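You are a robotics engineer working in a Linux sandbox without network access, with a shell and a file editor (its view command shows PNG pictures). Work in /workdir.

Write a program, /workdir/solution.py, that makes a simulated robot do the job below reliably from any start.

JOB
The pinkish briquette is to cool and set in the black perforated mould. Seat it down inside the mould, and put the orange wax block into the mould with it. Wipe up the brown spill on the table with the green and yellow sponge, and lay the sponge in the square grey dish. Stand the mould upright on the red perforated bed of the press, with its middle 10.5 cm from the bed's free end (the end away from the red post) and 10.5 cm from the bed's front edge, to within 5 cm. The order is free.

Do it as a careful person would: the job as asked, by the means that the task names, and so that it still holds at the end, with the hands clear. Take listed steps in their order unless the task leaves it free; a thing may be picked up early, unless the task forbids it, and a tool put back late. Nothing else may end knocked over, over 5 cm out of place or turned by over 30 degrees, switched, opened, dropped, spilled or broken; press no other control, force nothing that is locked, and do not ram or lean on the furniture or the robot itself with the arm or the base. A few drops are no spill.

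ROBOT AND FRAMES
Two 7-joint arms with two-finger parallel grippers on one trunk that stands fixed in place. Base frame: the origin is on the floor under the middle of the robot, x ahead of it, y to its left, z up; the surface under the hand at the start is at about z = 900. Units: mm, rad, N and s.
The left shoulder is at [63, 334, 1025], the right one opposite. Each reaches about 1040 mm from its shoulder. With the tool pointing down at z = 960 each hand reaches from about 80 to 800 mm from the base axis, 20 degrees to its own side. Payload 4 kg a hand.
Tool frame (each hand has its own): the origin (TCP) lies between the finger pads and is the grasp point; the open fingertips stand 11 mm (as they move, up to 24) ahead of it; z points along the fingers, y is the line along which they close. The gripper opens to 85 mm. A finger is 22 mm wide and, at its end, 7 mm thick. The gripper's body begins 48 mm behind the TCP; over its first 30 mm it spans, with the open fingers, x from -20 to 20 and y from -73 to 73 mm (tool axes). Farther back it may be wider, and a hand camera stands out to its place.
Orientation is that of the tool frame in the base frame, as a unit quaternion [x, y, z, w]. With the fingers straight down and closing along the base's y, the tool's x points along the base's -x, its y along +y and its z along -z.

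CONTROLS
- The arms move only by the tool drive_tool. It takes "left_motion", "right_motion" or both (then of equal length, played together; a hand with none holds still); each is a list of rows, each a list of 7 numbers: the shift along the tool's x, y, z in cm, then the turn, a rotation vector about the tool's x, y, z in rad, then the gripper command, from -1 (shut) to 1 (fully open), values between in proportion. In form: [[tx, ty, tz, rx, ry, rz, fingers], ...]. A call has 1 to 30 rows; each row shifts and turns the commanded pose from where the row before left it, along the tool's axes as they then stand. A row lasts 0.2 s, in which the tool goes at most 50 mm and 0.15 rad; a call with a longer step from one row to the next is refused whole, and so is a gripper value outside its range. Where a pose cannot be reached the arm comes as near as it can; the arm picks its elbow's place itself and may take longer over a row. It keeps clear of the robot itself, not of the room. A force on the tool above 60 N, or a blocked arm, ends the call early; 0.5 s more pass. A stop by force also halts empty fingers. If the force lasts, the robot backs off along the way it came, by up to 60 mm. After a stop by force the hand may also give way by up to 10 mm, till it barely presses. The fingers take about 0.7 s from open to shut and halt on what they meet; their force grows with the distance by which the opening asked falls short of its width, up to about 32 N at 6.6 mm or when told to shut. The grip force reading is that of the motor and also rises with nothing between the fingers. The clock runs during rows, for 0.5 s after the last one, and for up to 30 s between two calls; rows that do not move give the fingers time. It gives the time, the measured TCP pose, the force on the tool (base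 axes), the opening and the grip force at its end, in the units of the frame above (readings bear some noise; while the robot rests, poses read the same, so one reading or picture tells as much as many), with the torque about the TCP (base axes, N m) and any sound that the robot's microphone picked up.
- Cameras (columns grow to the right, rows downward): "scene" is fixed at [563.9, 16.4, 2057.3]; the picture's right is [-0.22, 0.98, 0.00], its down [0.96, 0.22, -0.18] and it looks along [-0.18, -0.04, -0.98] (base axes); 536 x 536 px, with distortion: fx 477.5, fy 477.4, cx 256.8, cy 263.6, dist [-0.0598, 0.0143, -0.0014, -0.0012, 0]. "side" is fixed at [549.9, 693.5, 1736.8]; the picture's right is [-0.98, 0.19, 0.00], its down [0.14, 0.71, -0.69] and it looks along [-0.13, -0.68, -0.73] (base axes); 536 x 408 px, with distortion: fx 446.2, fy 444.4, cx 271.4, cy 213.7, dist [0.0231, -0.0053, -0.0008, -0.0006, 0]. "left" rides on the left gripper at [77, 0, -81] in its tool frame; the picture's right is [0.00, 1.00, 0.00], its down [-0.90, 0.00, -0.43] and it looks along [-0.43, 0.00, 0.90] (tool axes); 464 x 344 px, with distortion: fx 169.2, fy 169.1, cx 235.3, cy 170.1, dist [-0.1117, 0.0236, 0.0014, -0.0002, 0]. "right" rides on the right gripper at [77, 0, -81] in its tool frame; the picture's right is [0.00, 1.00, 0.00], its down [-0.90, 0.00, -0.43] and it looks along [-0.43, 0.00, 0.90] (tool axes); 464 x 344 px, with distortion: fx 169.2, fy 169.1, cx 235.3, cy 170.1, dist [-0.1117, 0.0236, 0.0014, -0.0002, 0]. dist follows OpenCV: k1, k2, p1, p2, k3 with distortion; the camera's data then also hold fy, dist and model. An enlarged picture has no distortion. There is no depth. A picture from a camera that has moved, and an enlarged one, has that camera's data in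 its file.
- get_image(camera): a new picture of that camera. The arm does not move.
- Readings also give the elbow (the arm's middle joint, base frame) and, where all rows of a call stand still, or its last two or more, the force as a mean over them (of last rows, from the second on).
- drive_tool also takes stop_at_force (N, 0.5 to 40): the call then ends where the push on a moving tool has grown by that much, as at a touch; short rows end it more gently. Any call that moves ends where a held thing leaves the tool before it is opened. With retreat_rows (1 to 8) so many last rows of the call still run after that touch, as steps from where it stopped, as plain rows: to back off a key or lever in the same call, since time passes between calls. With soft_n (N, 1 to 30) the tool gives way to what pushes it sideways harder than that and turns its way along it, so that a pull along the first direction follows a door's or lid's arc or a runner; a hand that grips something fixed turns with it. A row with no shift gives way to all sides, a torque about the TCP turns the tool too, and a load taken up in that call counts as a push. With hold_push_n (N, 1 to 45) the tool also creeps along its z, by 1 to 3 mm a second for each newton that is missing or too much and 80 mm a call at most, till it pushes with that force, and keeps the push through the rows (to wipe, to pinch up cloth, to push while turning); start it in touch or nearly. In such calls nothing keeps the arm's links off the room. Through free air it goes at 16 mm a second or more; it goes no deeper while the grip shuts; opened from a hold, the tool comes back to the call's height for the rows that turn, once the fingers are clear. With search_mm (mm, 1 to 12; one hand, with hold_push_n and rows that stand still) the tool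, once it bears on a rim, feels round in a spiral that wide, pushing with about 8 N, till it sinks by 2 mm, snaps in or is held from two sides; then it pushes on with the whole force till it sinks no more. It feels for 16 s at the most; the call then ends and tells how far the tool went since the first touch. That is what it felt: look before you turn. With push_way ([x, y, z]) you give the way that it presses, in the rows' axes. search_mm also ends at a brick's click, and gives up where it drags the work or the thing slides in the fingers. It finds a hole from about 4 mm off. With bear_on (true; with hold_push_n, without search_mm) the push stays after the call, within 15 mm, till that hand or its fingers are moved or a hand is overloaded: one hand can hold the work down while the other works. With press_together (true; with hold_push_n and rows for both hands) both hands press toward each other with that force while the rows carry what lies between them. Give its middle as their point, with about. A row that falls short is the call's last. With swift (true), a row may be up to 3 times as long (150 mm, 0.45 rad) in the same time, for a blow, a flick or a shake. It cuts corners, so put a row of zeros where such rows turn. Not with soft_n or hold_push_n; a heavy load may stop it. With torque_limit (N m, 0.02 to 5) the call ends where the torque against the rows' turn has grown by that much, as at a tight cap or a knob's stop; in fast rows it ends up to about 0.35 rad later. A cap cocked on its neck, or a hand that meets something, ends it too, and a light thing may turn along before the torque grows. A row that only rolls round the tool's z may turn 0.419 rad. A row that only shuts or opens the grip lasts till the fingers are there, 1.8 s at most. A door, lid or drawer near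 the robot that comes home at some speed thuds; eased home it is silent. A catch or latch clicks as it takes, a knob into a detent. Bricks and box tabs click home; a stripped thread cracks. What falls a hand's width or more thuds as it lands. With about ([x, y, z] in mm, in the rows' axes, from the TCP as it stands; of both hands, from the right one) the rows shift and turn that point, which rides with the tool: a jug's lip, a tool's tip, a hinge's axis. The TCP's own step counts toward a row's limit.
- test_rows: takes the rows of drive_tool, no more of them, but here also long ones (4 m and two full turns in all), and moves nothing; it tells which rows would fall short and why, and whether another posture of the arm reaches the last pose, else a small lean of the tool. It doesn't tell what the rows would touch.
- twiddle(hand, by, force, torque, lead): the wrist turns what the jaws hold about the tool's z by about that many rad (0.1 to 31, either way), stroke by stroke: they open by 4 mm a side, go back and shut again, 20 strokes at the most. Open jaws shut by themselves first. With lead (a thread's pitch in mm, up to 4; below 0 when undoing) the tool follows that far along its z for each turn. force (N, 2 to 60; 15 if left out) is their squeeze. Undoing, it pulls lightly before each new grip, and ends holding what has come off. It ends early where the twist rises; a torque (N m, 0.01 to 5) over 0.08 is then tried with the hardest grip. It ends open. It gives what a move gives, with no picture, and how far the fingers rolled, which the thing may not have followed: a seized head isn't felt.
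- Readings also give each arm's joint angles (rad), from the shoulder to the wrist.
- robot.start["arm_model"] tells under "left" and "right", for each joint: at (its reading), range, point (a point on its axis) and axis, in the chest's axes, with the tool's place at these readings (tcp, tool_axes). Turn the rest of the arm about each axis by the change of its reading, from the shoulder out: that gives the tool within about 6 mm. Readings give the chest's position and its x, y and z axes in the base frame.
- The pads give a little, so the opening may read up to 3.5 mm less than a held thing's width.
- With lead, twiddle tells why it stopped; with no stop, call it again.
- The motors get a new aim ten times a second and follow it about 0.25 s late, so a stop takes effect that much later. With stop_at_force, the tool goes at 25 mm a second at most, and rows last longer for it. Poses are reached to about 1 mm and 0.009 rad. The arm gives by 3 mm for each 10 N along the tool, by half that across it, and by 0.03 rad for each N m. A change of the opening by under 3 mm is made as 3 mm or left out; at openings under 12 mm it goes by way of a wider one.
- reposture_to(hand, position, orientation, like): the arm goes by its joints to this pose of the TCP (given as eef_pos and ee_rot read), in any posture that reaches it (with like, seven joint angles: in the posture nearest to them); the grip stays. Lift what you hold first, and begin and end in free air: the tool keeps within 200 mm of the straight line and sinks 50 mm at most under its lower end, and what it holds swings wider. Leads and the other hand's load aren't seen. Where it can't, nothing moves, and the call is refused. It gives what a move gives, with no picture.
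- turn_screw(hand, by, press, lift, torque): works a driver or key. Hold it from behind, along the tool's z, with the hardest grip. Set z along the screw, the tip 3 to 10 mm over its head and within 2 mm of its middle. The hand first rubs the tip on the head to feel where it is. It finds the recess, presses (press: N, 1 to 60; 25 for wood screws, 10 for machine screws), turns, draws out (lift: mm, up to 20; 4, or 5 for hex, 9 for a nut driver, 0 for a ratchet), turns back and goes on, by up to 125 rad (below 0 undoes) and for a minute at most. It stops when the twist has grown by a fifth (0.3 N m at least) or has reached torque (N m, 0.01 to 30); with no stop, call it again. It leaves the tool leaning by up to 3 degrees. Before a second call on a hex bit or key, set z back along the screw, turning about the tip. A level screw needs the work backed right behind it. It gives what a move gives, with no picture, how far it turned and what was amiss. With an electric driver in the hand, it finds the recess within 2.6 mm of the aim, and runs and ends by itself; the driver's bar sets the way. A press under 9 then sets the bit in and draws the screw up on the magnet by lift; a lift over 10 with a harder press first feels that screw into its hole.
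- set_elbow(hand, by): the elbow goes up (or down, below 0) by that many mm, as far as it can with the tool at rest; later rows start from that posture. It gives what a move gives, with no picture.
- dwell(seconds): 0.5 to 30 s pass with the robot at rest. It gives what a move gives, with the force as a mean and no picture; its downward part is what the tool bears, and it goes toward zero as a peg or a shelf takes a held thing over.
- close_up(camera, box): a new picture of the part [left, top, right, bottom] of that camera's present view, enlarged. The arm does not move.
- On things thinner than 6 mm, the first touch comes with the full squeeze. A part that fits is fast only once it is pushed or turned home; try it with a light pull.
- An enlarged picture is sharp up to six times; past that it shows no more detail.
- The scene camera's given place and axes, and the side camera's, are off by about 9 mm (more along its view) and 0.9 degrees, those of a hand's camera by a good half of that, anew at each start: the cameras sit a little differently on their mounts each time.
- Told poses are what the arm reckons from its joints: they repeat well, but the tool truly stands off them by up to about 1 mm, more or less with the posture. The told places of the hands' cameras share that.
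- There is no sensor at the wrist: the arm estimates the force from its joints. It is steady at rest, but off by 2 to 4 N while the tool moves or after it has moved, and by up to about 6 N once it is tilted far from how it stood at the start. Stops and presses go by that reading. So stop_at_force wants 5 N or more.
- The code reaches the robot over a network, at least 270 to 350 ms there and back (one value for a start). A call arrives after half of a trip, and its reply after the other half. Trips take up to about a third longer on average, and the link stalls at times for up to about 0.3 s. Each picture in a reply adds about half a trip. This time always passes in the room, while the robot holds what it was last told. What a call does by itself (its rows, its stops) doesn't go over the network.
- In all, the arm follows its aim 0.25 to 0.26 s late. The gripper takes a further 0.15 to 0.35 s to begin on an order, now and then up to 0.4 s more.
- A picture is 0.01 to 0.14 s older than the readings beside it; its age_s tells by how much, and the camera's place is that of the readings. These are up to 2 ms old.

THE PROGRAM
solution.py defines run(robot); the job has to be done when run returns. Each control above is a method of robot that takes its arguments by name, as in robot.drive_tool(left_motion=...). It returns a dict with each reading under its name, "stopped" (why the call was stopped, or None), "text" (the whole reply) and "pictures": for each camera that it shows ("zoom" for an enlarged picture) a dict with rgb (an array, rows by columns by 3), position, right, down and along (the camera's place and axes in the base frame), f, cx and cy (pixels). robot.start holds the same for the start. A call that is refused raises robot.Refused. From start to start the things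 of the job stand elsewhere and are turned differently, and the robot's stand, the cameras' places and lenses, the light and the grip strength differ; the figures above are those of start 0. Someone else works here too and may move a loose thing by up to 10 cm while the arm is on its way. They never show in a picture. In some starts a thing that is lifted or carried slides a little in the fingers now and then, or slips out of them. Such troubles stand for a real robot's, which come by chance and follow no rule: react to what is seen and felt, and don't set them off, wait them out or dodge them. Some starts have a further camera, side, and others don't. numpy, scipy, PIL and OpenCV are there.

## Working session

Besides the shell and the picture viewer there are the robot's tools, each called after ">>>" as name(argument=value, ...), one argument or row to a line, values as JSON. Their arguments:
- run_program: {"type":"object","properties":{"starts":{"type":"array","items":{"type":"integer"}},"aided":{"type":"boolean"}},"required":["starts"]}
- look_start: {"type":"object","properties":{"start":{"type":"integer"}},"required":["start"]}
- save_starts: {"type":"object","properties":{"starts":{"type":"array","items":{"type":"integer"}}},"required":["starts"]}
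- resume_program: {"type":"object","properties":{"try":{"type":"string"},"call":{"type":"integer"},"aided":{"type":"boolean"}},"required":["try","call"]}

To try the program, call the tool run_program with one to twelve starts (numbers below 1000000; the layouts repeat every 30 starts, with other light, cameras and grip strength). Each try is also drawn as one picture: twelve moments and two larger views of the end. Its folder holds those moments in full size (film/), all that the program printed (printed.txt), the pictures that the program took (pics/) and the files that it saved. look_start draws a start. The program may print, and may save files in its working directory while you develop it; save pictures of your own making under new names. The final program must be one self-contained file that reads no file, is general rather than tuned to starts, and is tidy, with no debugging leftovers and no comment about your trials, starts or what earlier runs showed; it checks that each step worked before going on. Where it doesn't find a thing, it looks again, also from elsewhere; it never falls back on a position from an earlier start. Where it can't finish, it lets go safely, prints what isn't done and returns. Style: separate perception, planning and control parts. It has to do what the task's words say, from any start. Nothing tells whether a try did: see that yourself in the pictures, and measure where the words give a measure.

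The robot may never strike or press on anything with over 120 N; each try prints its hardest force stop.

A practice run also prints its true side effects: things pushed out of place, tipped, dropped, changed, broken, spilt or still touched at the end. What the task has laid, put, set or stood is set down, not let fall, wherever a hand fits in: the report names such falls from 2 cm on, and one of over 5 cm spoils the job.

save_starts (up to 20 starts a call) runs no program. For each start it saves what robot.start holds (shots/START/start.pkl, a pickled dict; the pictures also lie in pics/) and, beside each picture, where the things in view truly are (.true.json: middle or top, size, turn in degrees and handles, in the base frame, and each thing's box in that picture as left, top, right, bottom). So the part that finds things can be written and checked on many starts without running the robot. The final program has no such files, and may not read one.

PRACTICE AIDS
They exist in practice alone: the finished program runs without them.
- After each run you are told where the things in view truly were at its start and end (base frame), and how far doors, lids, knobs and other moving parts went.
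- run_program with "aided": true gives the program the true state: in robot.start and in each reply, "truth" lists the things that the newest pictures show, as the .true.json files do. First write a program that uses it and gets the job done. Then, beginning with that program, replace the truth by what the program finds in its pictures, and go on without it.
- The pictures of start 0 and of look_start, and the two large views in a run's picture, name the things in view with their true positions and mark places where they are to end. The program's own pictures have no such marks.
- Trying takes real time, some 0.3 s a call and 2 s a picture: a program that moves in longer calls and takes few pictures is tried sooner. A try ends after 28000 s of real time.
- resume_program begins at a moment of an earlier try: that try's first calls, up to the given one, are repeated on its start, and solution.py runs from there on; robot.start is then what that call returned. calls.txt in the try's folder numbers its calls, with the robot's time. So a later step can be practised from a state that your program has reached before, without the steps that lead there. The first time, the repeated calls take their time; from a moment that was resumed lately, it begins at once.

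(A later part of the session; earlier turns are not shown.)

```bash
cd /workdir; wc -l dev/src/*; cat dev/src/a_head.py; cat dev/src/d_control.py
```

```text
  158 dev/src/a_head.py
  439 dev/src/b_perception.py
  199 dev/src/c_planning.py
  146 dev/src/d_control.py
  393 dev/src/e_job.py
 1335 total
"""Stand the mould on the press, fill it with the briquette and the wax, and wipe up the spill.

Lengths are in mm and angles in degrees, in the base frame unless a name says otherwise.
The parts are: shared geometry, perception, planning, control, and the job itself.
"""
import itertools
from collections import Counter
from contextlib import suppress
from dataclasses import dataclass, replace

import cv2
import numpy as np
from scipy.optimize import least_squares
from scipy.spatial import Delaunay, cKDTree
from scipy.spatial.transform import Rotation

# ======================================================================================
# Geometry and the things of the job
# ======================================================================================

TABLE = 900.0
UP = np.array([0.0, 0.0, 1.0])

# Colours are ranges of (log red/green, log blue/green, log green), less those of the table's wood.
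WOOD = [((-0.09, 0.14), (-0.25, 0.13), (-0.9, 0.7))]
BLACK = [((-0.6, 0.25), (0.0, 0.8), (-9.0, -1.05))]
DARK = [((-0.6, -0.05), (0.16, 0.8), (-9.0, -0.45)), ((-0.6, 0.25), (0.0, 0.8), (-9.0, -1.4))]
GREY = [((-0.36, -0.17), (0.24, 0.46), (-1.0, 0.6))]
PINK = [((-0.16, -0.03), (0.13, 0.285), (-1.0, 0.6))]
SHADED_PINK = [((-0.16, 0.02), (0.1, 0.3), (-1.3, 0.6))]
ORANGE = [((-0.06, 0.22), (-1.0, -0.28), (-0.8, 0.8))]
GREEN = [((-1.05, -0.45), (-0.35, 0.15), (-1.3, 0.2))]
YELLOW = [((-0.5, -0.08), (-2.5, -0.2), (-1.2, 0.9))]
RED = [((0.35, 2.0), (0.0, 0.6), (-1.9, 0.3))]
BLUE = [((-1.2, -0.42), (0.3, 0.7), (-0.6, 0.9))]
BROWN = [((0.04, 0.17), (-0.33, -0.1), (-0.6, -0.08))]


@dataclass(frozen=True, eq=False)
class Thing:
    """A box-like thing: length, width and height, the radius of its edges, and its colours."""
    name: str
    size: tuple
    rounding: float
    colours: list
    edge_colours: list = None
    content_colours: tuple = ()


MOULD = Thing("mould", (195, 95, 100), 1.5, BLACK, DARK, SHADED_PINK + ORANGE)
BRIQUETTE = Thing("briquette", (178, 80, 57), 8, PINK)
WAX = Thing("wax block", (50, 35, 22), 3, ORANGE)
SPONGE = Thing("sponge", (91, 63, 33), 3, GREEN + YELLOW)
DISH = Thing("dish", (136, 136, 25), 4, GREY, None, GREEN + YELLOW)
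BED = Thing("press bed", (483, 213, 45), 0, RED)

MOULD_WALL, DISH_FLOOR = 4.0, 5.0
HANDLE_CORNER = np.array([50.0, 80.0, 30.0])    # from the mould's middle; its width axis points to the handle
HANDLE_REACH = 40.0
GOAL_MARGIN = 105.0
FINGER_HALF_WIDTH = 11.0


def direction(angle):
    return np.array([np.cos(np.radians(angle)), np.sin(np.radians(angle)), 0.0])


def bearing(vector):
    return float(np.degrees(np.arctan2(vector[1], vector[0])))


def turn(axis, angle):
    return Rotation.from_euler(axis, angle, degrees=True).as_matrix()


def nearest_turn(angle, wanted, period=180.0):
    """The angle, give or take whole periods, that lies nearest to the wanted one."""
    return angle + period * round((wanted - angle) / period)


def at_height(point, z):
    return np.array([point[0], point[1], z], float)


def flat_distance(a, b):
    return float(np.hypot(a[0] - b[0], a[1] - b[1]))


@dataclass(frozen=True, eq=False)
class Box:
    """Where a thing is: its middle, and its length, width and height axes as columns."""
    thing: Thing
    centre: np.ndarray
    axes: np.ndarray

    @classmethod
    def standing(cls, thing, point, yaw, support):
        return cls(thing, at_height(point, support + thing.size[2] / 2), turn("z", yaw))

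    @property
    def half(self):
        return np.array(self.thing.size) / 2

    @property
    def yaw(self):
        return bearing(self.axes[:, 0])

    @property
    def top(self):
        return float(self.centre[2] + np.abs(self.axes[2]) @ self.half)

    @property
    def bottom(self):
        return float(self.centre[2] - np.abs(self.axes[2]) @ self.half)

    @property
    def corners(self):
        return self.to_base(np.array(list(itertools.product((-1, 1), repeat=3))) * self.half)

    def to_base(self, local):
        return self.centre + np.asarray(local, float) @ self.axes.T

    def to_local(self, points):
        return (np.asarray(points, float) - self.centre) @ self.axes

    def covers(self, points, margin=0.0):
        """Whether the points lie over the thing's outline, widened by the margin."""
        return np.all(np.abs(self.to_local(points)[..., :2]) <= self.half[:2] + margin, axis=-1)

    def distance(self, points):
        return np.linalg.norm(np.maximum(np.abs(self.to_local(points)) - self.half, 0), axis=-1)

    def matches(self, other, along, across, angle):
        """Whether the other box lies in this one's place, to within these margins."""
        period = 90 if self.half[0] == self.half[1] else 180
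        offset = np.abs(self.to_local(other.centre))
        twist = abs(nearest_turn(other.yaw, self.yaw, period) - self.yaw)
        return offset[0] <= along and offset[1] <= across and twist <= angle

    def moved(self, shift=(0, 0, 0), spin=(0, 0, 0)):
        """The box shifted along and turned about its own axes."""
        rotation = Rotation.from_rotvec(spin, degrees=True).as_matrix()
        return Box(self.thing, self.to_base(shift), self.axes @ rotation)


def fingertip_lead(opening):
    """How far the fingertips stand ahead of the TCP."""
    return float(np.interp(opening, [0, 25, 50, 70, 80, 85], [24, 23.5, 20.5, 16, 13, 11]))


class Setback(Exception):
    """A step did not go as planned."""


class OutOfReach(Setback):
    """The arm could not get to a pose."""


# ======================================================================================
# Control
# ======================================================================================

FULL_OPENING = 85.0
ROWS_PER_CALL, ROW_TURN = 30, 7.5
BRISK, GENTLE, CREEP = 40.0, 22.0, 4.0      # mm per row
BUMP = 12.0                                 # N
WOUND = 0.72                                # of the first joint's range


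@dataclass(frozen=True, eq=False)
class Tool:
    """The measured state of a hand."""
    position: np.ndarray
    axes: np.ndarray
    opening: float


class Arm:
    """One arm: straight moves, guarded moves, the grip, and what it holds."""

    def __init__(self, robot, side):
        self.robot, self.side = robot, side
        self.reading = robot.start
        self.opening_asked = min(self.tool.opening, FULL_OPENING)
        self.roll_sense = np.sign(robot.start["arm_model"][side]["axis"][-1][2])
        self.shoulder_range = robot.start["arm_model"][side]["range"][0][1]
        self.load = None

    def read(self, name):
        return self.reading[f"{self.side}_{name}"]

    @property
    def tool(self):
        axes = Rotation.from_quat(self.read("ee_rot")).as_matrix()
        return Tool(np.array(self.read("eef_pos"), float), axes, float(self.read("opening")))

    @property
    def pose(self):
        """The measured pose, with the heading counted the way the wrist is wound."""
        tool = self.tool
        roll = self.roll_sense * np.degrees(self.read("joint angles")[-1])
        heading = nearest_turn(bearing(tool.axes[:, 1]) + 90, roll, 360)
        tilt = np.degrees(np.arctan2(tool.axes[:, 2] @ direction(heading), -tool.axes[2, 2]))
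        return Pose(tool.position, heading, float(tilt))

    @property
    def is_wound(self):
        return abs(self.read("joint angles")[0]) > WOUND * self.shoulder_range

    def holds(self, grip):
        return abs(self.tool.opening - grip.width) < min(grip.width / 2, 6) + 0.5 and self.read("grasp_force") > 2

    def has_load(self):
        return self.load is not None and self.holds(self.load.grip)

    def _call(self, control, **arguments):
        """Gives whether a touch that was asked for ended the call."""
        try:
            self.reading = control(**arguments)
        except self.robot.Refused as refusal:
            raise Setback(str(refusal)) from refusal
        stopped = self.reading.get("stopped")
        if stopped and "as much as was asked" not in stopped:
            raise Setback(stopped)
        return bool(stopped)

    def _drive(self, poses, **options):
        """Play one row for each pose."""
        fingers = 2 * self.opening_asked / FULL_OPENING - 1
        rows, last = [], self.tool
        for pose in poses:
            shift = last.axes.T @ (pose.position - last.position) / 10
            spin = Rotation.from_matrix(last.axes.T @ pose.axes).as_rotvec()
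            rows.append([*shift.tolist(), *spin.tolist(), fingers])
            last = pose
        return self._call(self.robot.drive_tool, **{f"{self.side}_motion": rows}, **options)

    def _follow(self, goal, step, **options):
        start = self.pose
        first, last = (np.array([*pose.position, pose.heading, pose.tilt]) for pose in (start, goal))
        rows = max(np.linalg.norm(last[:3] - first[:3]) / step, np.linalg.norm(last[3:] - first[3:]) / ROW_TURN)
        poses = [Pose(values[:3], *values[3:]) for values in np.linspace(first, last, int(rows) + 2)[1:]]
        for index in range(0, len(poses), ROWS_PER_CALL):
            if self._drive(poses[index:index + ROWS_PER_CALL], **options):
                return True
        return False

    def is_at(self, goal, distance, angle):
        pose = self.pose
        return (np.linalg.norm(pose.position - goal.position) < distance
                and np.hypot(pose.heading - goal.heading, pose.tilt - goal.tilt) < angle)

    def move(self, goal):
        """Go straight through free air; on the way down, and when making up for a miss, mind any touch."""
        for attempt in range(3):
            if self.is_at(goal, *((8, 3) if attempt else (3, 1))):
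                return
            pose = self.pose
            wary = attempt or pose.height - goal.height > 10 + 2 * flat_distance(pose.position, goal.position)
            guard = {"stop_at_force": BUMP} if wary else {}
            if self._follow(goal, BRISK if self.load is None else GENTLE, **guard):
                raise Setback(f"the {self.side} hand met something on its way")
        if not self.is_at(goal, 12, 5):
            raise OutOfReach(f"the {self.side} hand fell short of its aim")

    def settle(self, goal):
        """Go there, and make good what the move left over."""
        self.move(goal)
        self._follow(goal, CREEP)

    def feel(self, goal, force):
        """Creep toward the goal; gives whether the hand met this force on the way."""
        return self._follow(goal, CREEP, stop_at_force=force)

    def rub(self, goal, force):
        """Slide to the goal while pushing down with this force."""
        self._follow(goal.at_height(self.pose.height), 10.0, hold_push_n=force)

    def unwind(self):
        """Take the same pose with the shoulder's first and third joints turned half round."""
        first, second, third, *others = self.read("joint angles")
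        like = [first - np.copysign(np.pi, first), -second, third - np.copysign(np.pi, third), *others]
        self._call(self.robot.reposture_to, hand=self.side, position=list(self.read("eef_pos")),
                   orientation=list(self.read("ee_rot")), like=[float(angle) for angle in like])

    def rest(self):
        self._drive([self.tool] * 2)

    def set_jaws(self, opening):
        if opening != self.opening_asked:
            self.opening_asked = opening
            self.rest()

    def abandon(self):
        """The last resort: lower what is held until it touches, open, and rise."""
        with suppress(Setback):
            if self.has_load():
                self.feel(self.pose.at_height(TABLE), BUMP)
        with suppress(Setback):
            self.load = None
            self.set_jaws(FULL_OPENING)
            self.feel(self.pose.at_height(max(self.pose.height, TRANSIT)), BUMP)
```

```bash
cd /workdir; cat dev/src/e_job.py
```

```text
# ======================================================================================
# The job
# ======================================================================================

ATTEMPTS = 5
HOVER = 25.0                # of the fingertips or the load over what they come down on
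GOAL_TOLERANCE = 20.0
SEAT_TOLERANCE = 6.0
SPILL_TOLERANCE = 0.03
NUDGES = [(0, 0), (0, 0), (0, 2.5), (0, -2.5), (4, 0), (-4, 0), (8, 0), (-8, 0)]     # ahead and aside


class Workbench:
    """What is known of the scene, and the skills of finding, taking and setting down."""

    def __init__(self, robot):
        self.eyes = Eyes(robot)
        self.arms = {side: Arm(robot, side) for side in ("right", "left")}
        self.on_table = self.press = self.tub = self.spill = None
        self.places = {}

    # ---- looking

    def look(self, arm):
        arm.rest()
        return [self.eyes.hand_view(arm.side, arm.tool, arm.load and arm.load.box(arm.tool))]

    def tour(self, arm):
        """Views of the table from all of the arm's survey poses."""
        views = []
        for pose in survey_poses(arm.side):
            self.travel(arm, pose)
            views += self.look(arm)
        return views

    def calibrate(self, arm):
        arm.set_jaws(FULL_OPENING)
        shots = [(self.eyes.picture(arm.side), arm.tool)]
        for pose in survey_poses(arm.side):
            arm.move(pose)
            arm.rest()
            shots.append((self.eyes.picture(arm.side), arm.tool))
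        arm.move(parking_pose(arm.side))
        return self.eyes.calibrate(arm.side, shots)

    def survey(self):
        """Calibrate both hand cameras, and find the press and all that lies on the table."""
        views = [view for arm in self.arms.values() for view in self.calibrate(arm)]
        self.on_table = table_outline(views)
        bed = find_bed(views, self.on_table) or find_bed(views + self.eyes.fixed_views(), self.on_table)
        if bed is None:
            raise Setback("the press is not to be seen")
        self.press = Press(bed)
        self.tub = cKDTree(find_tub(views))
        for thing in (MOULD, BRIQUETTE, WAX, SPONGE, DISH):
            self.places[thing] = self.scan(views, thing, Grid.workspace(4))
        self.spill = find_spill(views, Grid.workspace(3), self.on_bare_table)

    def on_bare_table(self, points):
        taken = [box.covers(points, 20) for box in (self.press.bed, *self.places.values()) if box]
        return self.on_table(points) & ~np.any(taken, axis=0)

    def scan(self, views, thing, grid, guess=None):
        """The thing as the views show it within the grid, on the table or on the press's bed, or None."""
        bed, head, mould = self.press.bed, self.press.head, self.places.get(MOULD)
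        guesses = search(views, thing, TABLE, grid, lambda points: self.on_table(points) & ~bed.covers(points))
        guesses += search(views, thing, bed.top, grid, lambda points: bed.covers(points) & ~head.covers(points, 30))
        guesses += [guess] if guess else []
        if mould and thing is not MOULD and bed.covers(mould.centre):
            guesses = [box for box in guesses if not mould.covers(box.centre, 10)]
        return locate(views, guesses)

    def wider_views(self, arm):
        """Sets of views of the whole table, each from elsewhere than the last."""
        self.park(arm)
        yield self.eyes.fixed_views()[:1]
        for each in sorted(self.arms.values(), key=lambda other: other is not arm):
            views = self.tour(each)
            self.park(each)
            yield views

    def heading_for(self, arm, box):
        if self.press.bed.covers(box.centre):
            return nearest_turn(box.yaw, self.press.heading)
        held = arm.load and arm.load.origin.thing
        others = [other for thing, other in self.places.items() if other and thing not in (box.thing, held)]
        return choose_heading(arm.side, box, arm.load, others + [self.press.head], self.tub)

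    def examine(self, arm, box):
        """Look from above until the thing lies where the camera was aimed; gives its place, or None."""
        for _ in range(3):
            self.travel(arm, look_pose(box, self.heading_for(arm, box), arm.load))
            aim, box = box, self.scan(self.look(arm), box.thing, Grid.around(box.centre, 240, 3), box)
            if box is None or aim.matches(box, 15, 15, 10):
                break
        return box

    def find(self, arm, thing):
        """The thing's exact place, by a close look where it was last seen or where wider looks show it."""
        leads = itertools.chain([self.places[thing]],
                                (self.scan(views, thing, Grid.workspace(4)) for views in self.wider_views(arm)))
        for lead in leads:
            box = lead and self.examine(arm, lead)
            if box:
                self.places[thing] = box
                return box
        raise Setback(f"the {thing.name} is not to be seen")

    def lies_still(self, arm, box):
        seen = locate(self.look(arm), [box])
        return seen is not None and box.matches(seen, *((12, 12, 10) if arm.load else (10, 6, 5)))

    # ---- moving

    def follow_route(self, arm, goal):
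        height = TRANSIT
        if arm.load:
            held = arm.load.origin.thing
            tops = [box.top for thing, box in self.places.items()
                    if box and thing is not held and not self.press.bed.covers(box.centre)]
            height = max(tops, default=TABLE) + HOVER + arm.load.hang
        for pose in self.press.route(arm.pose, goal, height):
            arm.move(pose)

    def travel(self, arm, goal):
        """Go there; if that winds the shoulder toward its stop, unwind it in front of the press and go again."""
        with suppress(OutOfReach):
            self.follow_route(arm, goal)
        if arm.is_wound:
            self.follow_route(arm, self.press.in_lane(arm.pose).at_height(ALOFT))
            arm.unwind()
        self.follow_route(arm, goal)

    def park(self, arm):
        self.travel(arm, parking_pose(arm.side))

    def hover(self, arm, thing, aim, rise):
        """Bring the hand over the pose that aim gives for the thing, following the thing if it is moved."""
        box = None
        for _ in range(3):
            earlier, box = box, self.find(arm, thing)
            pose = aim(box, self.heading_for(arm, box))
            if arm.load is None:
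                arm.set_jaws(GRIPS[thing].open_to)
            self.travel(arm, pose.shifted(up=rise))
            if (earlier and earlier.matches(box, 6, 6, 4)) or self.lies_still(arm, box):
                return box, pose
            if arm.load is None:
                arm.set_jaws(FULL_OPENING)
        raise Setback(f"the {thing.name} is not where the hand came down")

    def lower(self, arm, pose, rise, force, leeway, nudges=NUDGES[:2]):
        """Creep down to the pose. What is met more than the leeway above it is tried again, nudged aside."""
        for ahead, aside in nudges:
            aim = pose.shifted(ahead, aside)
            arm.settle(aim.shifted(up=rise))
            touched = arm.feel(aim.shifted(up=-HOVER if arm.load else 0), force)
            if arm.load and not touched:
                raise Setback(f"there is nothing under the {arm.load.origin.thing.name}")
            if arm.pose.height < pose.height + leeway:
                return
            rise = min(rise, arm.pose.height - pose.height + 8)
            arm.move(aim.shifted(up=rise))
        raise Setback("something is in the hand's way")

    def take(self, arm, thing):
        grip = GRIPS[thing]
        arm.set_jaws(FULL_OPENING)
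        box, pose = self.hover(arm, thing, grasp_pose, grip.depth + HOVER)
        self.lower(arm, pose, grip.depth + HOVER, force=8, leeway=grip.depth / 3, nudges=NUDGES[:4])
        offset = pose.axes.T @ (box.centre - arm.pose.position)
        offset[1] = pose.axes[:, 1] @ (box.centre - pose.position)
        arm.set_jaws(grip.shut_to)
        if not arm.holds(grip):
            raise Setback(f"the jaws missed the {thing.name}")
        arm.load = Load(box, pose, offset)
        arm.move(pose.shifted(up=HOVER))
        if not arm.has_load():
            raise Setback(f"the {thing.name} is loose in the jaws")

    def unload(self, arm):
        """Note that what the hand held now rests below it."""
        box, bed = arm.load.box(arm.tool), self.press.bed
        support = bed.top if bed.covers(box.centre) else TABLE
        self.places[box.thing] = Box.standing(box.thing, box.centre, box.yaw, support)
        arm.load = None

    def let_go(self, arm):
        """Open the jaws as far as need be, and draw the hand up and away."""
        grip, pose = arm.load.grip, arm.pose
        self.unload(arm)
        arm.set_jaws(grip.release_to)
        arm.move(pose.shifted(up=grip.depth + 15))
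        arm.set_jaws(FULL_OPENING)

    def set_down(self, arm, pose, rise):
        grip = arm.load.grip
        self.travel(arm, pose.shifted(up=rise))
        self.lower(arm, pose, rise, grip.landing_force, leeway=max(grip.depth / 2, 18))
        self.let_go(arm)

    def put_back(self, arm):
        """Set the load down where it was taken from, or else on whatever is under it."""
        with suppress(Setback):
            with suppress(OutOfReach):
                arm.move(arm.pose.shifted(up=HOVER))
            self.travel(arm, arm.load.taken_at.shifted(up=arm.load.grip.depth + HOVER))
        with suppress(Setback):
            if arm.has_load() and arm.feel(arm.pose.at_height(TABLE), arm.load.grip.landing_force):
                self.let_go(arm)

    def recover(self, arm):
        """After a setback: put back what is still held, or note where it fell, and get the hand clear."""
        arm.rest()
        if arm.has_load():
            self.put_back(arm)
        if arm.load:
            self.unload(arm)
        arm.set_jaws(max(arm.opening_asked, min(arm.tool.opening + 20, FULL_OPENING)))
        arm.move(arm.pose.at_height(max(arm.pose.height, self.press.clear_height(arm.pose))))
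        arm.set_jaws(FULL_OPENING)


class Job:
    """The steps of the job. Each inspection gives the next step that is still to do, or None."""

    def __init__(self, bench):
        self.bench, self.press = bench, bench.press
        press_side, other_side = ("left", "right") if self.press.goal[1] > 0 else ("right", "left")
        self.press_arm, self.wiping_arm = bench.arms[press_side], bench.arms[other_side]
        self.briquette_seated = self.spill_outlined = False

    # ---- the mould and its contents

    def inspect_press(self):
        bench, arm = self.bench, self.press_arm
        if not (bench.places[MOULD] and self.press.bed.covers(bench.places[MOULD].centre)):
            return self.stand_the_mould
        mould = bench.find(arm, MOULD)
        if flat_distance(mould.centre, self.press.goal_for(mould)) > GOAL_TOLERANCE:
            return self.stand_the_mould
        views = bench.look(arm)
        if not self.briquette_seated:
            return self.seat_the_briquette if shows_briquette_in(views, mould) else self.insert_the_briquette
        if locate_within(views, WAX, mould, seated_briquette(mould).top) is None:
            return self.add_the_wax
        return None

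    def stand_the_mould(self):
        arm, press = self.press_arm, self.press
        self.bench.take(arm, MOULD)
        turned = arm.load.box(replace(arm.pose, heading=press.heading))
        pose = arm.load.standing(press.goal_for(turned), press.heading, press.bed.top)
        self.bench.set_down(arm, pose, rise=40)

    def carry_over_the_mould(self, thing, look_from):
        """Take the thing there, checking on the way that the mould is in place; gives its pose at the rim."""
        bench, arm, mould = self.bench, self.press_arm, self.bench.places[MOULD]
        bench.take(arm, thing)
        at_rim = arm.load.standing(mould.centre, nearest_turn(mould.yaw, self.press.heading), mould.top)
        bench.travel(arm, at_rim.shifted(ahead=-look_from, up=HOVER))
        if not shows_mould_at(bench.look(arm), mould):
            raise Setback("the mould is not where it stood")
        arm.move(at_rim.shifted(up=HOVER))
        return at_rim

    def insert_the_briquette(self):
        """The fingers don't fit in beside it, so it is lowered until they rest on the rim."""
        bench, arm, grip = self.bench, self.press_arm, GRIPS[BRIQUETTE]
        at_rim = self.carry_over_the_mould(BRIQUETTE, look_from=160)
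        sinking = BRIQUETTE.size[2] - grip.depth - FINGER_HALF_WIDTH * np.sin(np.radians(grip.tilt))
        bench.lower(arm, at_rim.shifted(up=-sinking), sinking + HOVER, grip.landing_force, leeway=10, nudges=NUDGES)
        bench.let_go(arm)

    def seat_the_briquette(self):
        """Feel with shut fingers that it lies on the mould's floor, and push it there if it doesn't."""
        arm, mould = self.press_arm, self.bench.places[MOULD]
        pose = touch_pose(seated_briquette(mould), nearest_turn(mould.yaw, self.press.heading))
        above = pose.at_height(arm.pose.height)
        arm.set_jaws(0)
        arm.move(above)
        for force in (6, 20, 35):
            touched = arm.feel(pose.shifted(up=-12), force)
            self.briquette_seated = touched and arm.pose.height < pose.height + SEAT_TOLERANCE
            if self.briquette_seated or not touched:
                break
            arm.move(arm.pose.shifted(up=8))
        arm.move(above)
        arm.set_jaws(FULL_OPENING)

    def add_the_wax(self):
        at_rim = self.carry_over_the_mould(WAX, look_from=40)
        sinking = MOULD.size[2] - MOULD_WALL - BRIQUETTE.size[2]
        self.bench.set_down(self.press_arm, at_rim.shifted(up=-sinking), sinking + HOVER)

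    # ---- the spill and the sponge

    def inspect_table(self):
        bench, arm = self.bench, self.wiping_arm
        if not self.spill_outlined:
            self.outline_the_spill()
            return self.wipe_the_spill
        if not self.spill_is_gone():
            return self.wipe_the_spill
        dish = bench.find(arm, DISH)
        if locate_within(bench.look(arm), SPONGE, dish, dish.bottom + DISH_FLOOR) is None:
            return self.lay_the_sponge_in_the_dish
        return None

    def outline_the_spill(self):
        bench, arm = self.bench, self.wiping_arm
        leads = itertools.chain([bench.spill], (find_spill(views, Grid.workspace(3), bench.on_bare_table)
                                                for views in bench.wider_views(arm)))
        for lead in leads:
            if lead is not None:
                bench.travel(arm, spill_look_pose(arm.side, lead, self.press.heading))
                bench.spill = find_spill(bench.look(arm), Grid.around(lead.mean(axis=0), 150, 2), bench.on_bare_table)
                self.spill_outlined = bench.spill is not None
                if self.spill_outlined:
                    return
        raise Setback("the spill is not to be seen")

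    def spill_is_gone(self):
        bench, arm = self.bench, self.wiping_arm
        bench.travel(arm, spill_look_pose(arm.side, bench.spill, self.press.heading, arm.load))
        return spill_left(bench.look(arm), bench.spill) < SPILL_TOLERANCE

    def wipe_the_spill(self):
        bench, arm = self.bench, self.wiping_arm
        bench.take(arm, SPONGE)
        strokes = [arm.load.standing(point, self.press.heading, TABLE)
                   for point in wiping_strokes(bench.spill, self.press.heading)]
        for _ in range(3):
            bench.travel(arm, strokes[0].shifted(up=HOVER))
            bench.lower(arm, strokes[0], HOVER, force=5, leeway=18)
            for pose in strokes[1:]:
                arm.rub(pose, force=6)
            if self.spill_is_gone():
                break
        self.lay_the_sponge_in_the_dish()

    def lay_the_sponge_in_the_dish(self):
        bench, arm = self.bench, self.wiping_arm
        if arm.load is None:
            bench.take(arm, SPONGE)
        rise = DISH.size[2] - DISH_FLOOR + HOVER
        _, pose = bench.hover(arm, DISH, lambda box, heading: arm.load.standing(
            box.centre, heading, box.bottom + DISH_FLOOR), rise)
        bench.set_down(arm, pose, rise)

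    # ---- the whole

    def work_off(self, arm, inspect):
        """Do the steps that the inspection asks for; gives whether it asks for no more."""
        attempts = Counter()
        while max(attempts.values(), default=0) < ATTEMPTS:
            step = inspect
            try:
                step = inspect()
                if step is None:
                    return True
                step()
            except Setback as setback:
                print(f"Setback in '{step.__name__.replace('_', ' ')}': {setback}")
                self.bench.recover(arm)
            attempts[step] += 1
        return False

    def do(self, undone):
        """Work off both parts of the job, and look at the first once more; strikes out what is done."""
        press_part = PRESS_PART, self.press_arm, self.inspect_press
        for part, arm, inspect in (press_part, (TABLE_PART, self.wiping_arm, self.inspect_table), press_part):
            undone.add(part)
            if self.work_off(arm, inspect):
                undone.remove(part)
            self.bench.park(arm)


PRESS_PART = "the mould on the press with the briquette and the wax in it"
TABLE_PART = "the spill wiped up and the sponge in the dish"


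def run(robot):
    bench, undone = Workbench(robot), {PRESS_PART, TABLE_PART}
    try:
        bench.survey()
        Job(bench).do(undone)
    except Setback as setback:
        print(f"Giving up: {setback}")
        for arm in bench.arms.values():
            arm.abandon()
    for part in sorted(undone):
        print(f"Not done: {part}.")
```

```bash
cd /workdir; cat dev/src/c_planning.py; cat dev/wrap.py; cat dev/lg.py
```

```text
# ======================================================================================
# Planning
# ======================================================================================

OUTWARD = {"left": 1, "right": -1}
SHOULDER = np.array([63.0, 334.0, 1025.0])
WRIST_BEHIND_TCP, EASY_REACH = 310.0, 690.0
HAND_SPHERES = np.array([           # x, y, z and radius, in the tool's axes
    (0, 50, -35, 24), (0, -50, -35, 24), (0, 0, -90, 45), (77, 0, -81, 25), (55, 0, -178, 40),
    (0, 0, -150, 45), (0, 0, -200, 45), (0, 0, -250, 50), (0, 0, -310, 55)], float)
TRANSIT = TABLE + 180               # at this height an empty hand clears all that stands on the table
ALOFT = TABLE + 280                 # at this height the arm may swing into another posture
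LANE = 270.0                        # hands move sideways this far in front of the bed's middle
PRESS_HEAD = Thing("press head", (180, 213, 265), 0, RED)


@dataclass(frozen=True, eq=False)
class Pose:
    """The fingers point down, leaning toward the heading by the tilt, and close across the heading."""
    position: np.ndarray
    heading: float
    tilt: float

    @property
    def axes(self):
        return turn("z", self.heading) @ np.diag([1.0, -1.0, -1.0]) @ turn("y", self.tilt)

    @property
    def height(self):
        return float(self.position[2])

    def at(self, position):
        return replace(self, position=np.array(position, float))

    def at_height(self, z):
        return self.at(at_height(self.position, z))

    def shifted(self, ahead=0.0, aside=0.0, up=0.0):
        return self.at(self.position + turn("z", self.heading) @ [ahead, aside, up])


@dataclass(frozen=True)
class Grip:
    """How a thing is taken: between the jaws across its width, or by one of its long walls."""
    tilt: float
    depth: float        # of the fingertips below the thing's top
    open_to: float
    shut_to: float
    width: float        # the opening while it is held
    release_to: float
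    landing_force: float
    aside: float = 0.0  # of the jaws from the thing's middle, along its width axis


GRIPS = {
    MOULD: Grip(tilt=30, depth=46, open_to=40, shut_to=0, width=4, release_to=25, landing_force=12, aside=-46),
    BRIQUETTE: Grip(tilt=35, depth=17, open_to=85, shut_to=0, width=80, release_to=85, landing_force=6),
    WAX: Grip(tilt=30, depth=12, open_to=60, shut_to=0, width=35, release_to=48, landing_force=6),
    SPONGE: Grip(tilt=12, depth=23, open_to=80, shut_to=44, width=46, release_to=72, landing_force=5),
}


@dataclass(frozen=True, eq=False)
class Load:
    """A held thing: where it was taken from, and where its middle lies in the tool's axes."""
    origin: Box
    taken_at: Pose
    offset: np.ndarray

    @property
    def grip(self):
        return GRIPS[self.origin.thing]

    @property
    def hang(self):
        """How far its underside lies below the TCP."""
        return self.taken_at.height - self.origin.bottom

    def box(self, tool):
        """Where it is with the tool at this pose."""
        rotation = tool.axes @ self.taken_at.axes.T
        return Box(self.origin.thing, tool.position + tool.axes @ self.offset, rotation @ self.origin.axes)

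    def standing(self, point, heading, support):
        """The pose in which it stands with its middle on this point of the support."""
        pose = Pose(at_height(point, support + self.origin.half[2]), heading, self.grip.tilt)
        return pose.at(pose.position - pose.axes @ self.offset)


class Press:
    """The press's bed, the mould's goal on it, and the ways that keep clear of its head and lever."""

    def __init__(self, bed):
        self.bed = bed
        along, across = bed.axes[:, 0], bed.axes[:, 1]
        self.inward = across if across @ bed.centre > 0 else -across
        self.heading = bearing(self.inward)
        self.goal = at_height(bed.centre + (bed.half[0] - GOAL_MARGIN) * along
                              - (bed.half[1] - GOAL_MARGIN) * self.inward, bed.top)
        self.head = Box.standing(PRESS_HEAD, bed.centre - (bed.half[0] - 70) * along, bed.yaw, TABLE)

    def goal_for(self, mould):
        """The goal of the mould's box: a handle on the side of the free end counts as part of the mould."""
        along = self.bed.axes[:, 0]
        return self.goal - (HANDLE_REACH / 2 * along if mould.axes[:, 1] @ along > 0 else 0)

    def in_lane(self, pose):
        depth = (pose.position - self.bed.centre) @ self.inward
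        return pose.at(pose.position - max(depth + LANE, 0.0) * self.inward)

    def clear_height(self, pose):
        """The height at which an empty hand here clears all that may stand under it."""
        return self.bed.top + MOULD.size[2] + 65 if self.bed.covers(pose.position, 40) else TRANSIT

    def route(self, start, goal, height):
        """Up to the height, out in front of the press, along it, and in and down to the goal."""
        rising, sinking = (pose.at_height(max(pose.height, height)) for pose in (start, goal))
        if flat_distance(start.position, goal.position) < 150 and abs(start.heading - goal.heading) < 45:
            level = max(start.height, goal.height)
            return [start.at_height(level), goal.at_height(level), goal]
        corner = self.in_lane(sinking)
        return [rising, self.in_lane(rising), corner.at_height(min(rising.height, sinking.height)),
                corner, sinking, goal]


def survey_poses(side):
    """Poses with varied turns and tilts, to see the table and to calibrate the hand's camera by."""
    out = OUTWARD[side]
    return [Pose(np.array([x, out * y, TABLE + z]), out * heading, tilt) for x, y, z, heading, tilt in (
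        (350, 225, 280, -90, 25), (380, 225, 250, -30, -5), (350, 285, 270, 80, 15),
        (400, 225, 280, 20, 50), (420, 190, 280, -10, 30))]


def parking_pose(side):
    out = OUTWARD[side]
    return Pose(np.array([280.0, out * 450.0, TABLE + 300]), -out * 90.0, 0.0)


def grasp_pose(box, heading):
    grip = GRIPS[box.thing]
    middle = box.to_base([0, grip.aside, box.half[2] - grip.depth / 2])
    pose = Pose(middle, heading, grip.tilt)
    lead = fingertip_lead(grip.width) - grip.depth / 2 / np.cos(np.radians(grip.tilt))
    return pose.at(middle - lead * pose.axes[:, 2])


def touch_pose(box, heading):
    """The pose in which the shut fingertips touch the middle of the thing's top."""
    pose = Pose(at_height(box.centre, box.top), heading, 25.0)
    edge = FINGER_HALF_WIDTH * np.sin(np.radians(pose.tilt))
    return pose.at(pose.position - fingertip_lead(0) * pose.axes[:, 2] + edge * UP)


def look_pose(box, heading, load=None):
    """A pose from which the hand's camera sees the whole outline of the thing, past what the hand holds."""
    if load is None:
        pose = Pose(at_height(box.centre, box.top), heading, 25.0)
        return pose.shifted(ahead=-25, up=65 if box.bottom > TABLE + 20 else 110)
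    return Pose(at_height(box.centre, box.top), heading, load.grip.tilt).shifted(ahead=-110, up=100)


def spill_look_pose(side, spill, heading, load=None):
    """A pose from which the hand's camera sees the whole spill, past what the hand holds."""
    pose = Pose(at_height(spill.mean(axis=0), TRANSIT), heading, 20.0).shifted(ahead=-25)
    return replace(pose, tilt=load.grip.tilt).shifted(aside=140 * OUTWARD[side], up=-40) if load else pose


def awkwardness(side, pose, boxes, cloud):
    """A cost for a pose that comes near other things, stretches the arm or twists the wrist."""
    centres, radii = pose.position + HAND_SPHERES[:, :3] @ pose.axes.T, HAND_SPHERES[:, 3]
    gaps = [box.distance(centres) - radii for box in boxes] + [cloud.query(centres)[0] - radii]
    wrist = pose.position - WRIST_BEHIND_TCP * pose.axes[:, 2]
    stretch = np.linalg.norm(wrist - SHOULDER * [1, OUTWARD[side], 1]) - EASY_REACH
    return 3 * max(25 - np.min(gaps), 0) + 2 * max(stretch, 0) + 5 * max(abs(pose.heading) - 120, 0)


def choose_heading(side, box, load, boxes, cloud):
    """Of the headings along the box, the least awkward to look at it and take it, or to set the load in it."""
    def cost(heading):
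        poses = [look_pose(box, heading, load)]
        if load:
            poses.append(load.standing(box.centre, heading, box.bottom))
        elif box.thing in GRIPS:
            poses.append(grasp_pose(box, heading))
        return 0.1 * abs(heading + 8 * OUTWARD[side]) + sum(awkwardness(side, pose, boxes, cloud) for pose in poses)

    period = 90 if box.half[0] == box.half[1] else 180
    return min((nearest_turn(box.yaw + angle, 0.0, 360) for angle in range(0, 360, period)), key=cost)


def wiping_strokes(spill, heading):
    """The corners of a path to and fro that takes the sponge over the whole spill."""
    axes = turn("z", heading)
    low, high = np.min(spill @ axes, axis=0), np.max(spill @ axes, axis=0)
    ends = [low[0] - 12, high[0] + 12]
    lanes = np.linspace(low[1] + 5, high[1] - 5, int(np.ceil((high[1] - low[1]) / 35)) + 1)
    return [axes @ [end, lane, TABLE] for index, lane in enumerate(lanes) for end in ends[::(-1) ** index]]




# ---------------- dev wrapper
import builtins as _b, pickle as _pk, traceback as _tb, time as _time
np.set_printoptions(precision=1, suppress=True, linewidth=200)
_log=open('log.txt','w'); _REC=[]; _S=dict(truth={},t=0,tag='')
def _L(*a): _b.print(*a,file=_log,flush=True)
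def print(*a): _L('PRINT',*a); _b.print(*[str(x)[:100] for x in a])
_KEY={MOULD:'mould',BRIQUETTE:'wet',WAX:'wax b',DISH:'dish',BED:'loading',SPONGE:'sponge'}
def _true(th):
    for nm,t in _S['truth'].items():
        if _KEY[th] in nm:
            if th is MOULD: return Box(th,np.array(t['centre'])+20*direction(t['yaw']),turn('z',t['yaw']+90)),t
            if th is BRIQUETTE: return Box(th,np.array(t['centre']),turn('z',t['yaw']+90)),t
            if th is BED: return Box(th,np.array(t['top'])+[1.5,-118.5,-22.5],turn('z',90)),t
            if th is SPONGE:
                c=np.array(t['corners'])[:,:2]; e=max([c[1]-c[0],c[2]-c[1]],key=np.linalg.norm)
                return Box(th,np.array(t['centre']),turn('z',bearing(e))),t
            return Box(th,np.array(t['centre']),turn('z',t['yaw'])),t
    return None,None
def _fmt(b):
    if not isinstance(b,Box): return str(b)
    o='%s %s yaw %.1f'%(b.thing.name,b.centre,b.yaw)
    t,raw=_true(b.thing)
    if t is not None:
        per=90 if b.thing is DISH else 360 if b.thing is MOULD else 180
        o+=' ERR %s %.1f tilt %s'%(t.to_local(b.centre),nearest_turn(b.yaw,t.yaw,per)-t.yaw,raw.get('tilt'))
    return o
class _Proxy:
    def __init__(s,r): s.r=r; s.start=r.start; s.Refused=r.Refused; s.n=0; s.last=r.start
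    def __getattr__(s,name):
        def call(**k):
            r=getattr(s.r,name)(**k); s.n+=1
            if name=='get_image':
                c=k['camera']
                for t in r.get('truth') or []: _S['truth'][t['name']]=t
                hand=c in('left','right')
                _REC.append(dict(tag=_S['tag'],n=s.n,cam=c,pic=r['pictures'][c],truth=r.get('truth'),p=np.array(s.last[c+'_eef_pos']) if hand else None,R=Rotation.from_quat(s.last[c+'_ee_rot']).as_matrix() if hand else None,open=s.last[c+'_opening'] if hand else None))
                _L('   #%d picture %s rec %d'%(s.n,c,len(_REC)-1))
            elif name=='reposture_to':
                s.last=r; _L('   #%d UNWIND'%s.n,k['hand'],np.array(r[k['hand']+'_joint angles']),r.get('stopped'))
            elif name=='drive_tool':
                s.last=r; side='left' if 'left_motion' in k else 'right'; g=lambda x:r.get(side+'_'+x)
                R=Rotation.from_quat(g('ee_rot')).as_matrix()
                _L('   #%d t=%.0f %s rows %d %s p %s h %.0f F %s open %s %s q %s'%(s.n,r['t'],side[0],len(k[side+'_motion']),{a:b for a,b in k.items() if 'motion' not in a} or '',np.array(g('eef_pos')),bearing(R[:,1])+90,g('wrist_force'),g('opening'),g('grasp_force'),np.round(g('joint angles'),1)),('STOP '+r['stopped'][:100]) if r['stopped'] else '')
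                for l in r['text'].split('\n'):
                    if not l.startswith(('left_','right_','t:','chest','left joints allow','right joints allow','stopped','truth')): _L('   >>',l[:300])
            return r
        return call
def _wrap(cls,name):
    f=getattr(cls,name)
    def g(self,*a,**k):
        d=' '.join(x.name if isinstance(x,Thing) else x.thing.name if isinstance(x,Box) else '' for x in a).strip()
        old=_S['tag']; _S['tag']=name+':'+d; _L('>',name,d)
        try: r=f(self,*a,**k)
        finally: _S['tag']=old
        if r is not None and name!='calibrate': _L('<',name,d,getattr(r,'__name__',None) or (_fmt(r[0]) if isinstance(r,tuple) else _fmt(r)))
        return r
    g.__name__=name; setattr(cls,name,g)
for _n in 'calibrate examine find lies_still hover lower take let_go set_down recover'.split(): _wrap(Workbench,_n)
for _n in [n for n,f in vars(Job).items() if callable(f) and not n.startswith('_') and n not in('work_off','do','carry_over_the_mould')]: _wrap(Job,_n)
_refine=refine
def refine(views,guess):
    b,s=_refine(views,guess); _L('      refine',_fmt(b),'score %.2f'%s,'from',guess.centre); return b,s
_sbi=shows_briquette_in
def shows_briquette_in(v,m):
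    _L('      briq filling %.2f'%filling(v,seated_briquette(m),SHADED_PINK+ORANGE)); return _sbi(v,m)
_sma=shows_mould_at
def shows_mould_at(v,m):
    _L('      mould filling %.2f'%filling(v,m,DARK+SHADED_PINK)); return _sma(v,m)
_sv=Workbench.survey
def _survey(self):
    _sv(self); _L('SURVEY bed',_fmt(self.press.bed),'goal',self.press.goal,'tub',self.tub.n)
    for b in self.places.values(): _L('SURVEY',_fmt(b))
Workbench.survey=_survey
_spill_left=spill_left
def spill_left(v,s):
    r=_spill_left(v,s); _L('      spill_left %.3f'%r,len(s),s.mean(0)); return r
_cm=calibrate_mount
def calibrate_mount(v):
    m=_cm(v); _S.setdefault('mounts',[]).append((m,np.median([x.wood for x in v],0))); _L('mount',m); return m
_run=run
def run(robot):
    t0=_time.process_time()
    try: _run(_Proxy(robot))
    except BaseException:
        _L(_tb.format_exc()); raise
    finally:
        _L('cpu %.0f'%(_time.process_time()-t0)); _pk.dump((_REC,_S.get('mounts')),open('rec2.pkl','wb'))
import re,glob,sys,numpy as np
def rows(path):
    tag=''
    for l in open(path):
        if l.startswith('> '): tag=l[2:].strip()
        m=re.match(r'\s+#(\d+) t=(\d+) (\w) rows (\d+) (\{.*\})? p \[(.*?)\] h (\S+) F \[(.*?)\] open (\S+) (\S+) q \[(.*?)\](.*)',l)
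        if m: yield dict(n=int(m[1]),t=int(m[2]),side=m[3],opt=m[5],p=np.array(m[6].split(),float),h=float(m[7]),F=np.array(m[8].split(','),float),open=float(m[9]),g=float(m[10]),q=np.array(m[11].split(),float),stop=m[12].strip(),tag=tag)
if __name__=='__main__':
    for f in sorted(glob.glob('/workdir/runs/'+sys.argv[1]+'/log.txt')):
        o=[];last={}
        for r in rows(f):
            q=r['q']; s='-' if q[1]<-.05 and q[0]>1.57 else 'o' if q[1]<-.05 and q[0]>.8 else '+' if q[1]>.05 and abs(q[0])<1.57 else 'x' if q[1]>.05 else '.'
            if last.get(r['side'])!=s: o.append('%s%d%s'%(r['side'],r['n'],s)); last[r['side']]=s
        R=list(rows(f)); print(f.split('/')[-2],'maxq',np.abs([r['q'] for r in R]).max(0),' '.join(x for x in o if int(x[1:-1])>33)[:150])
```

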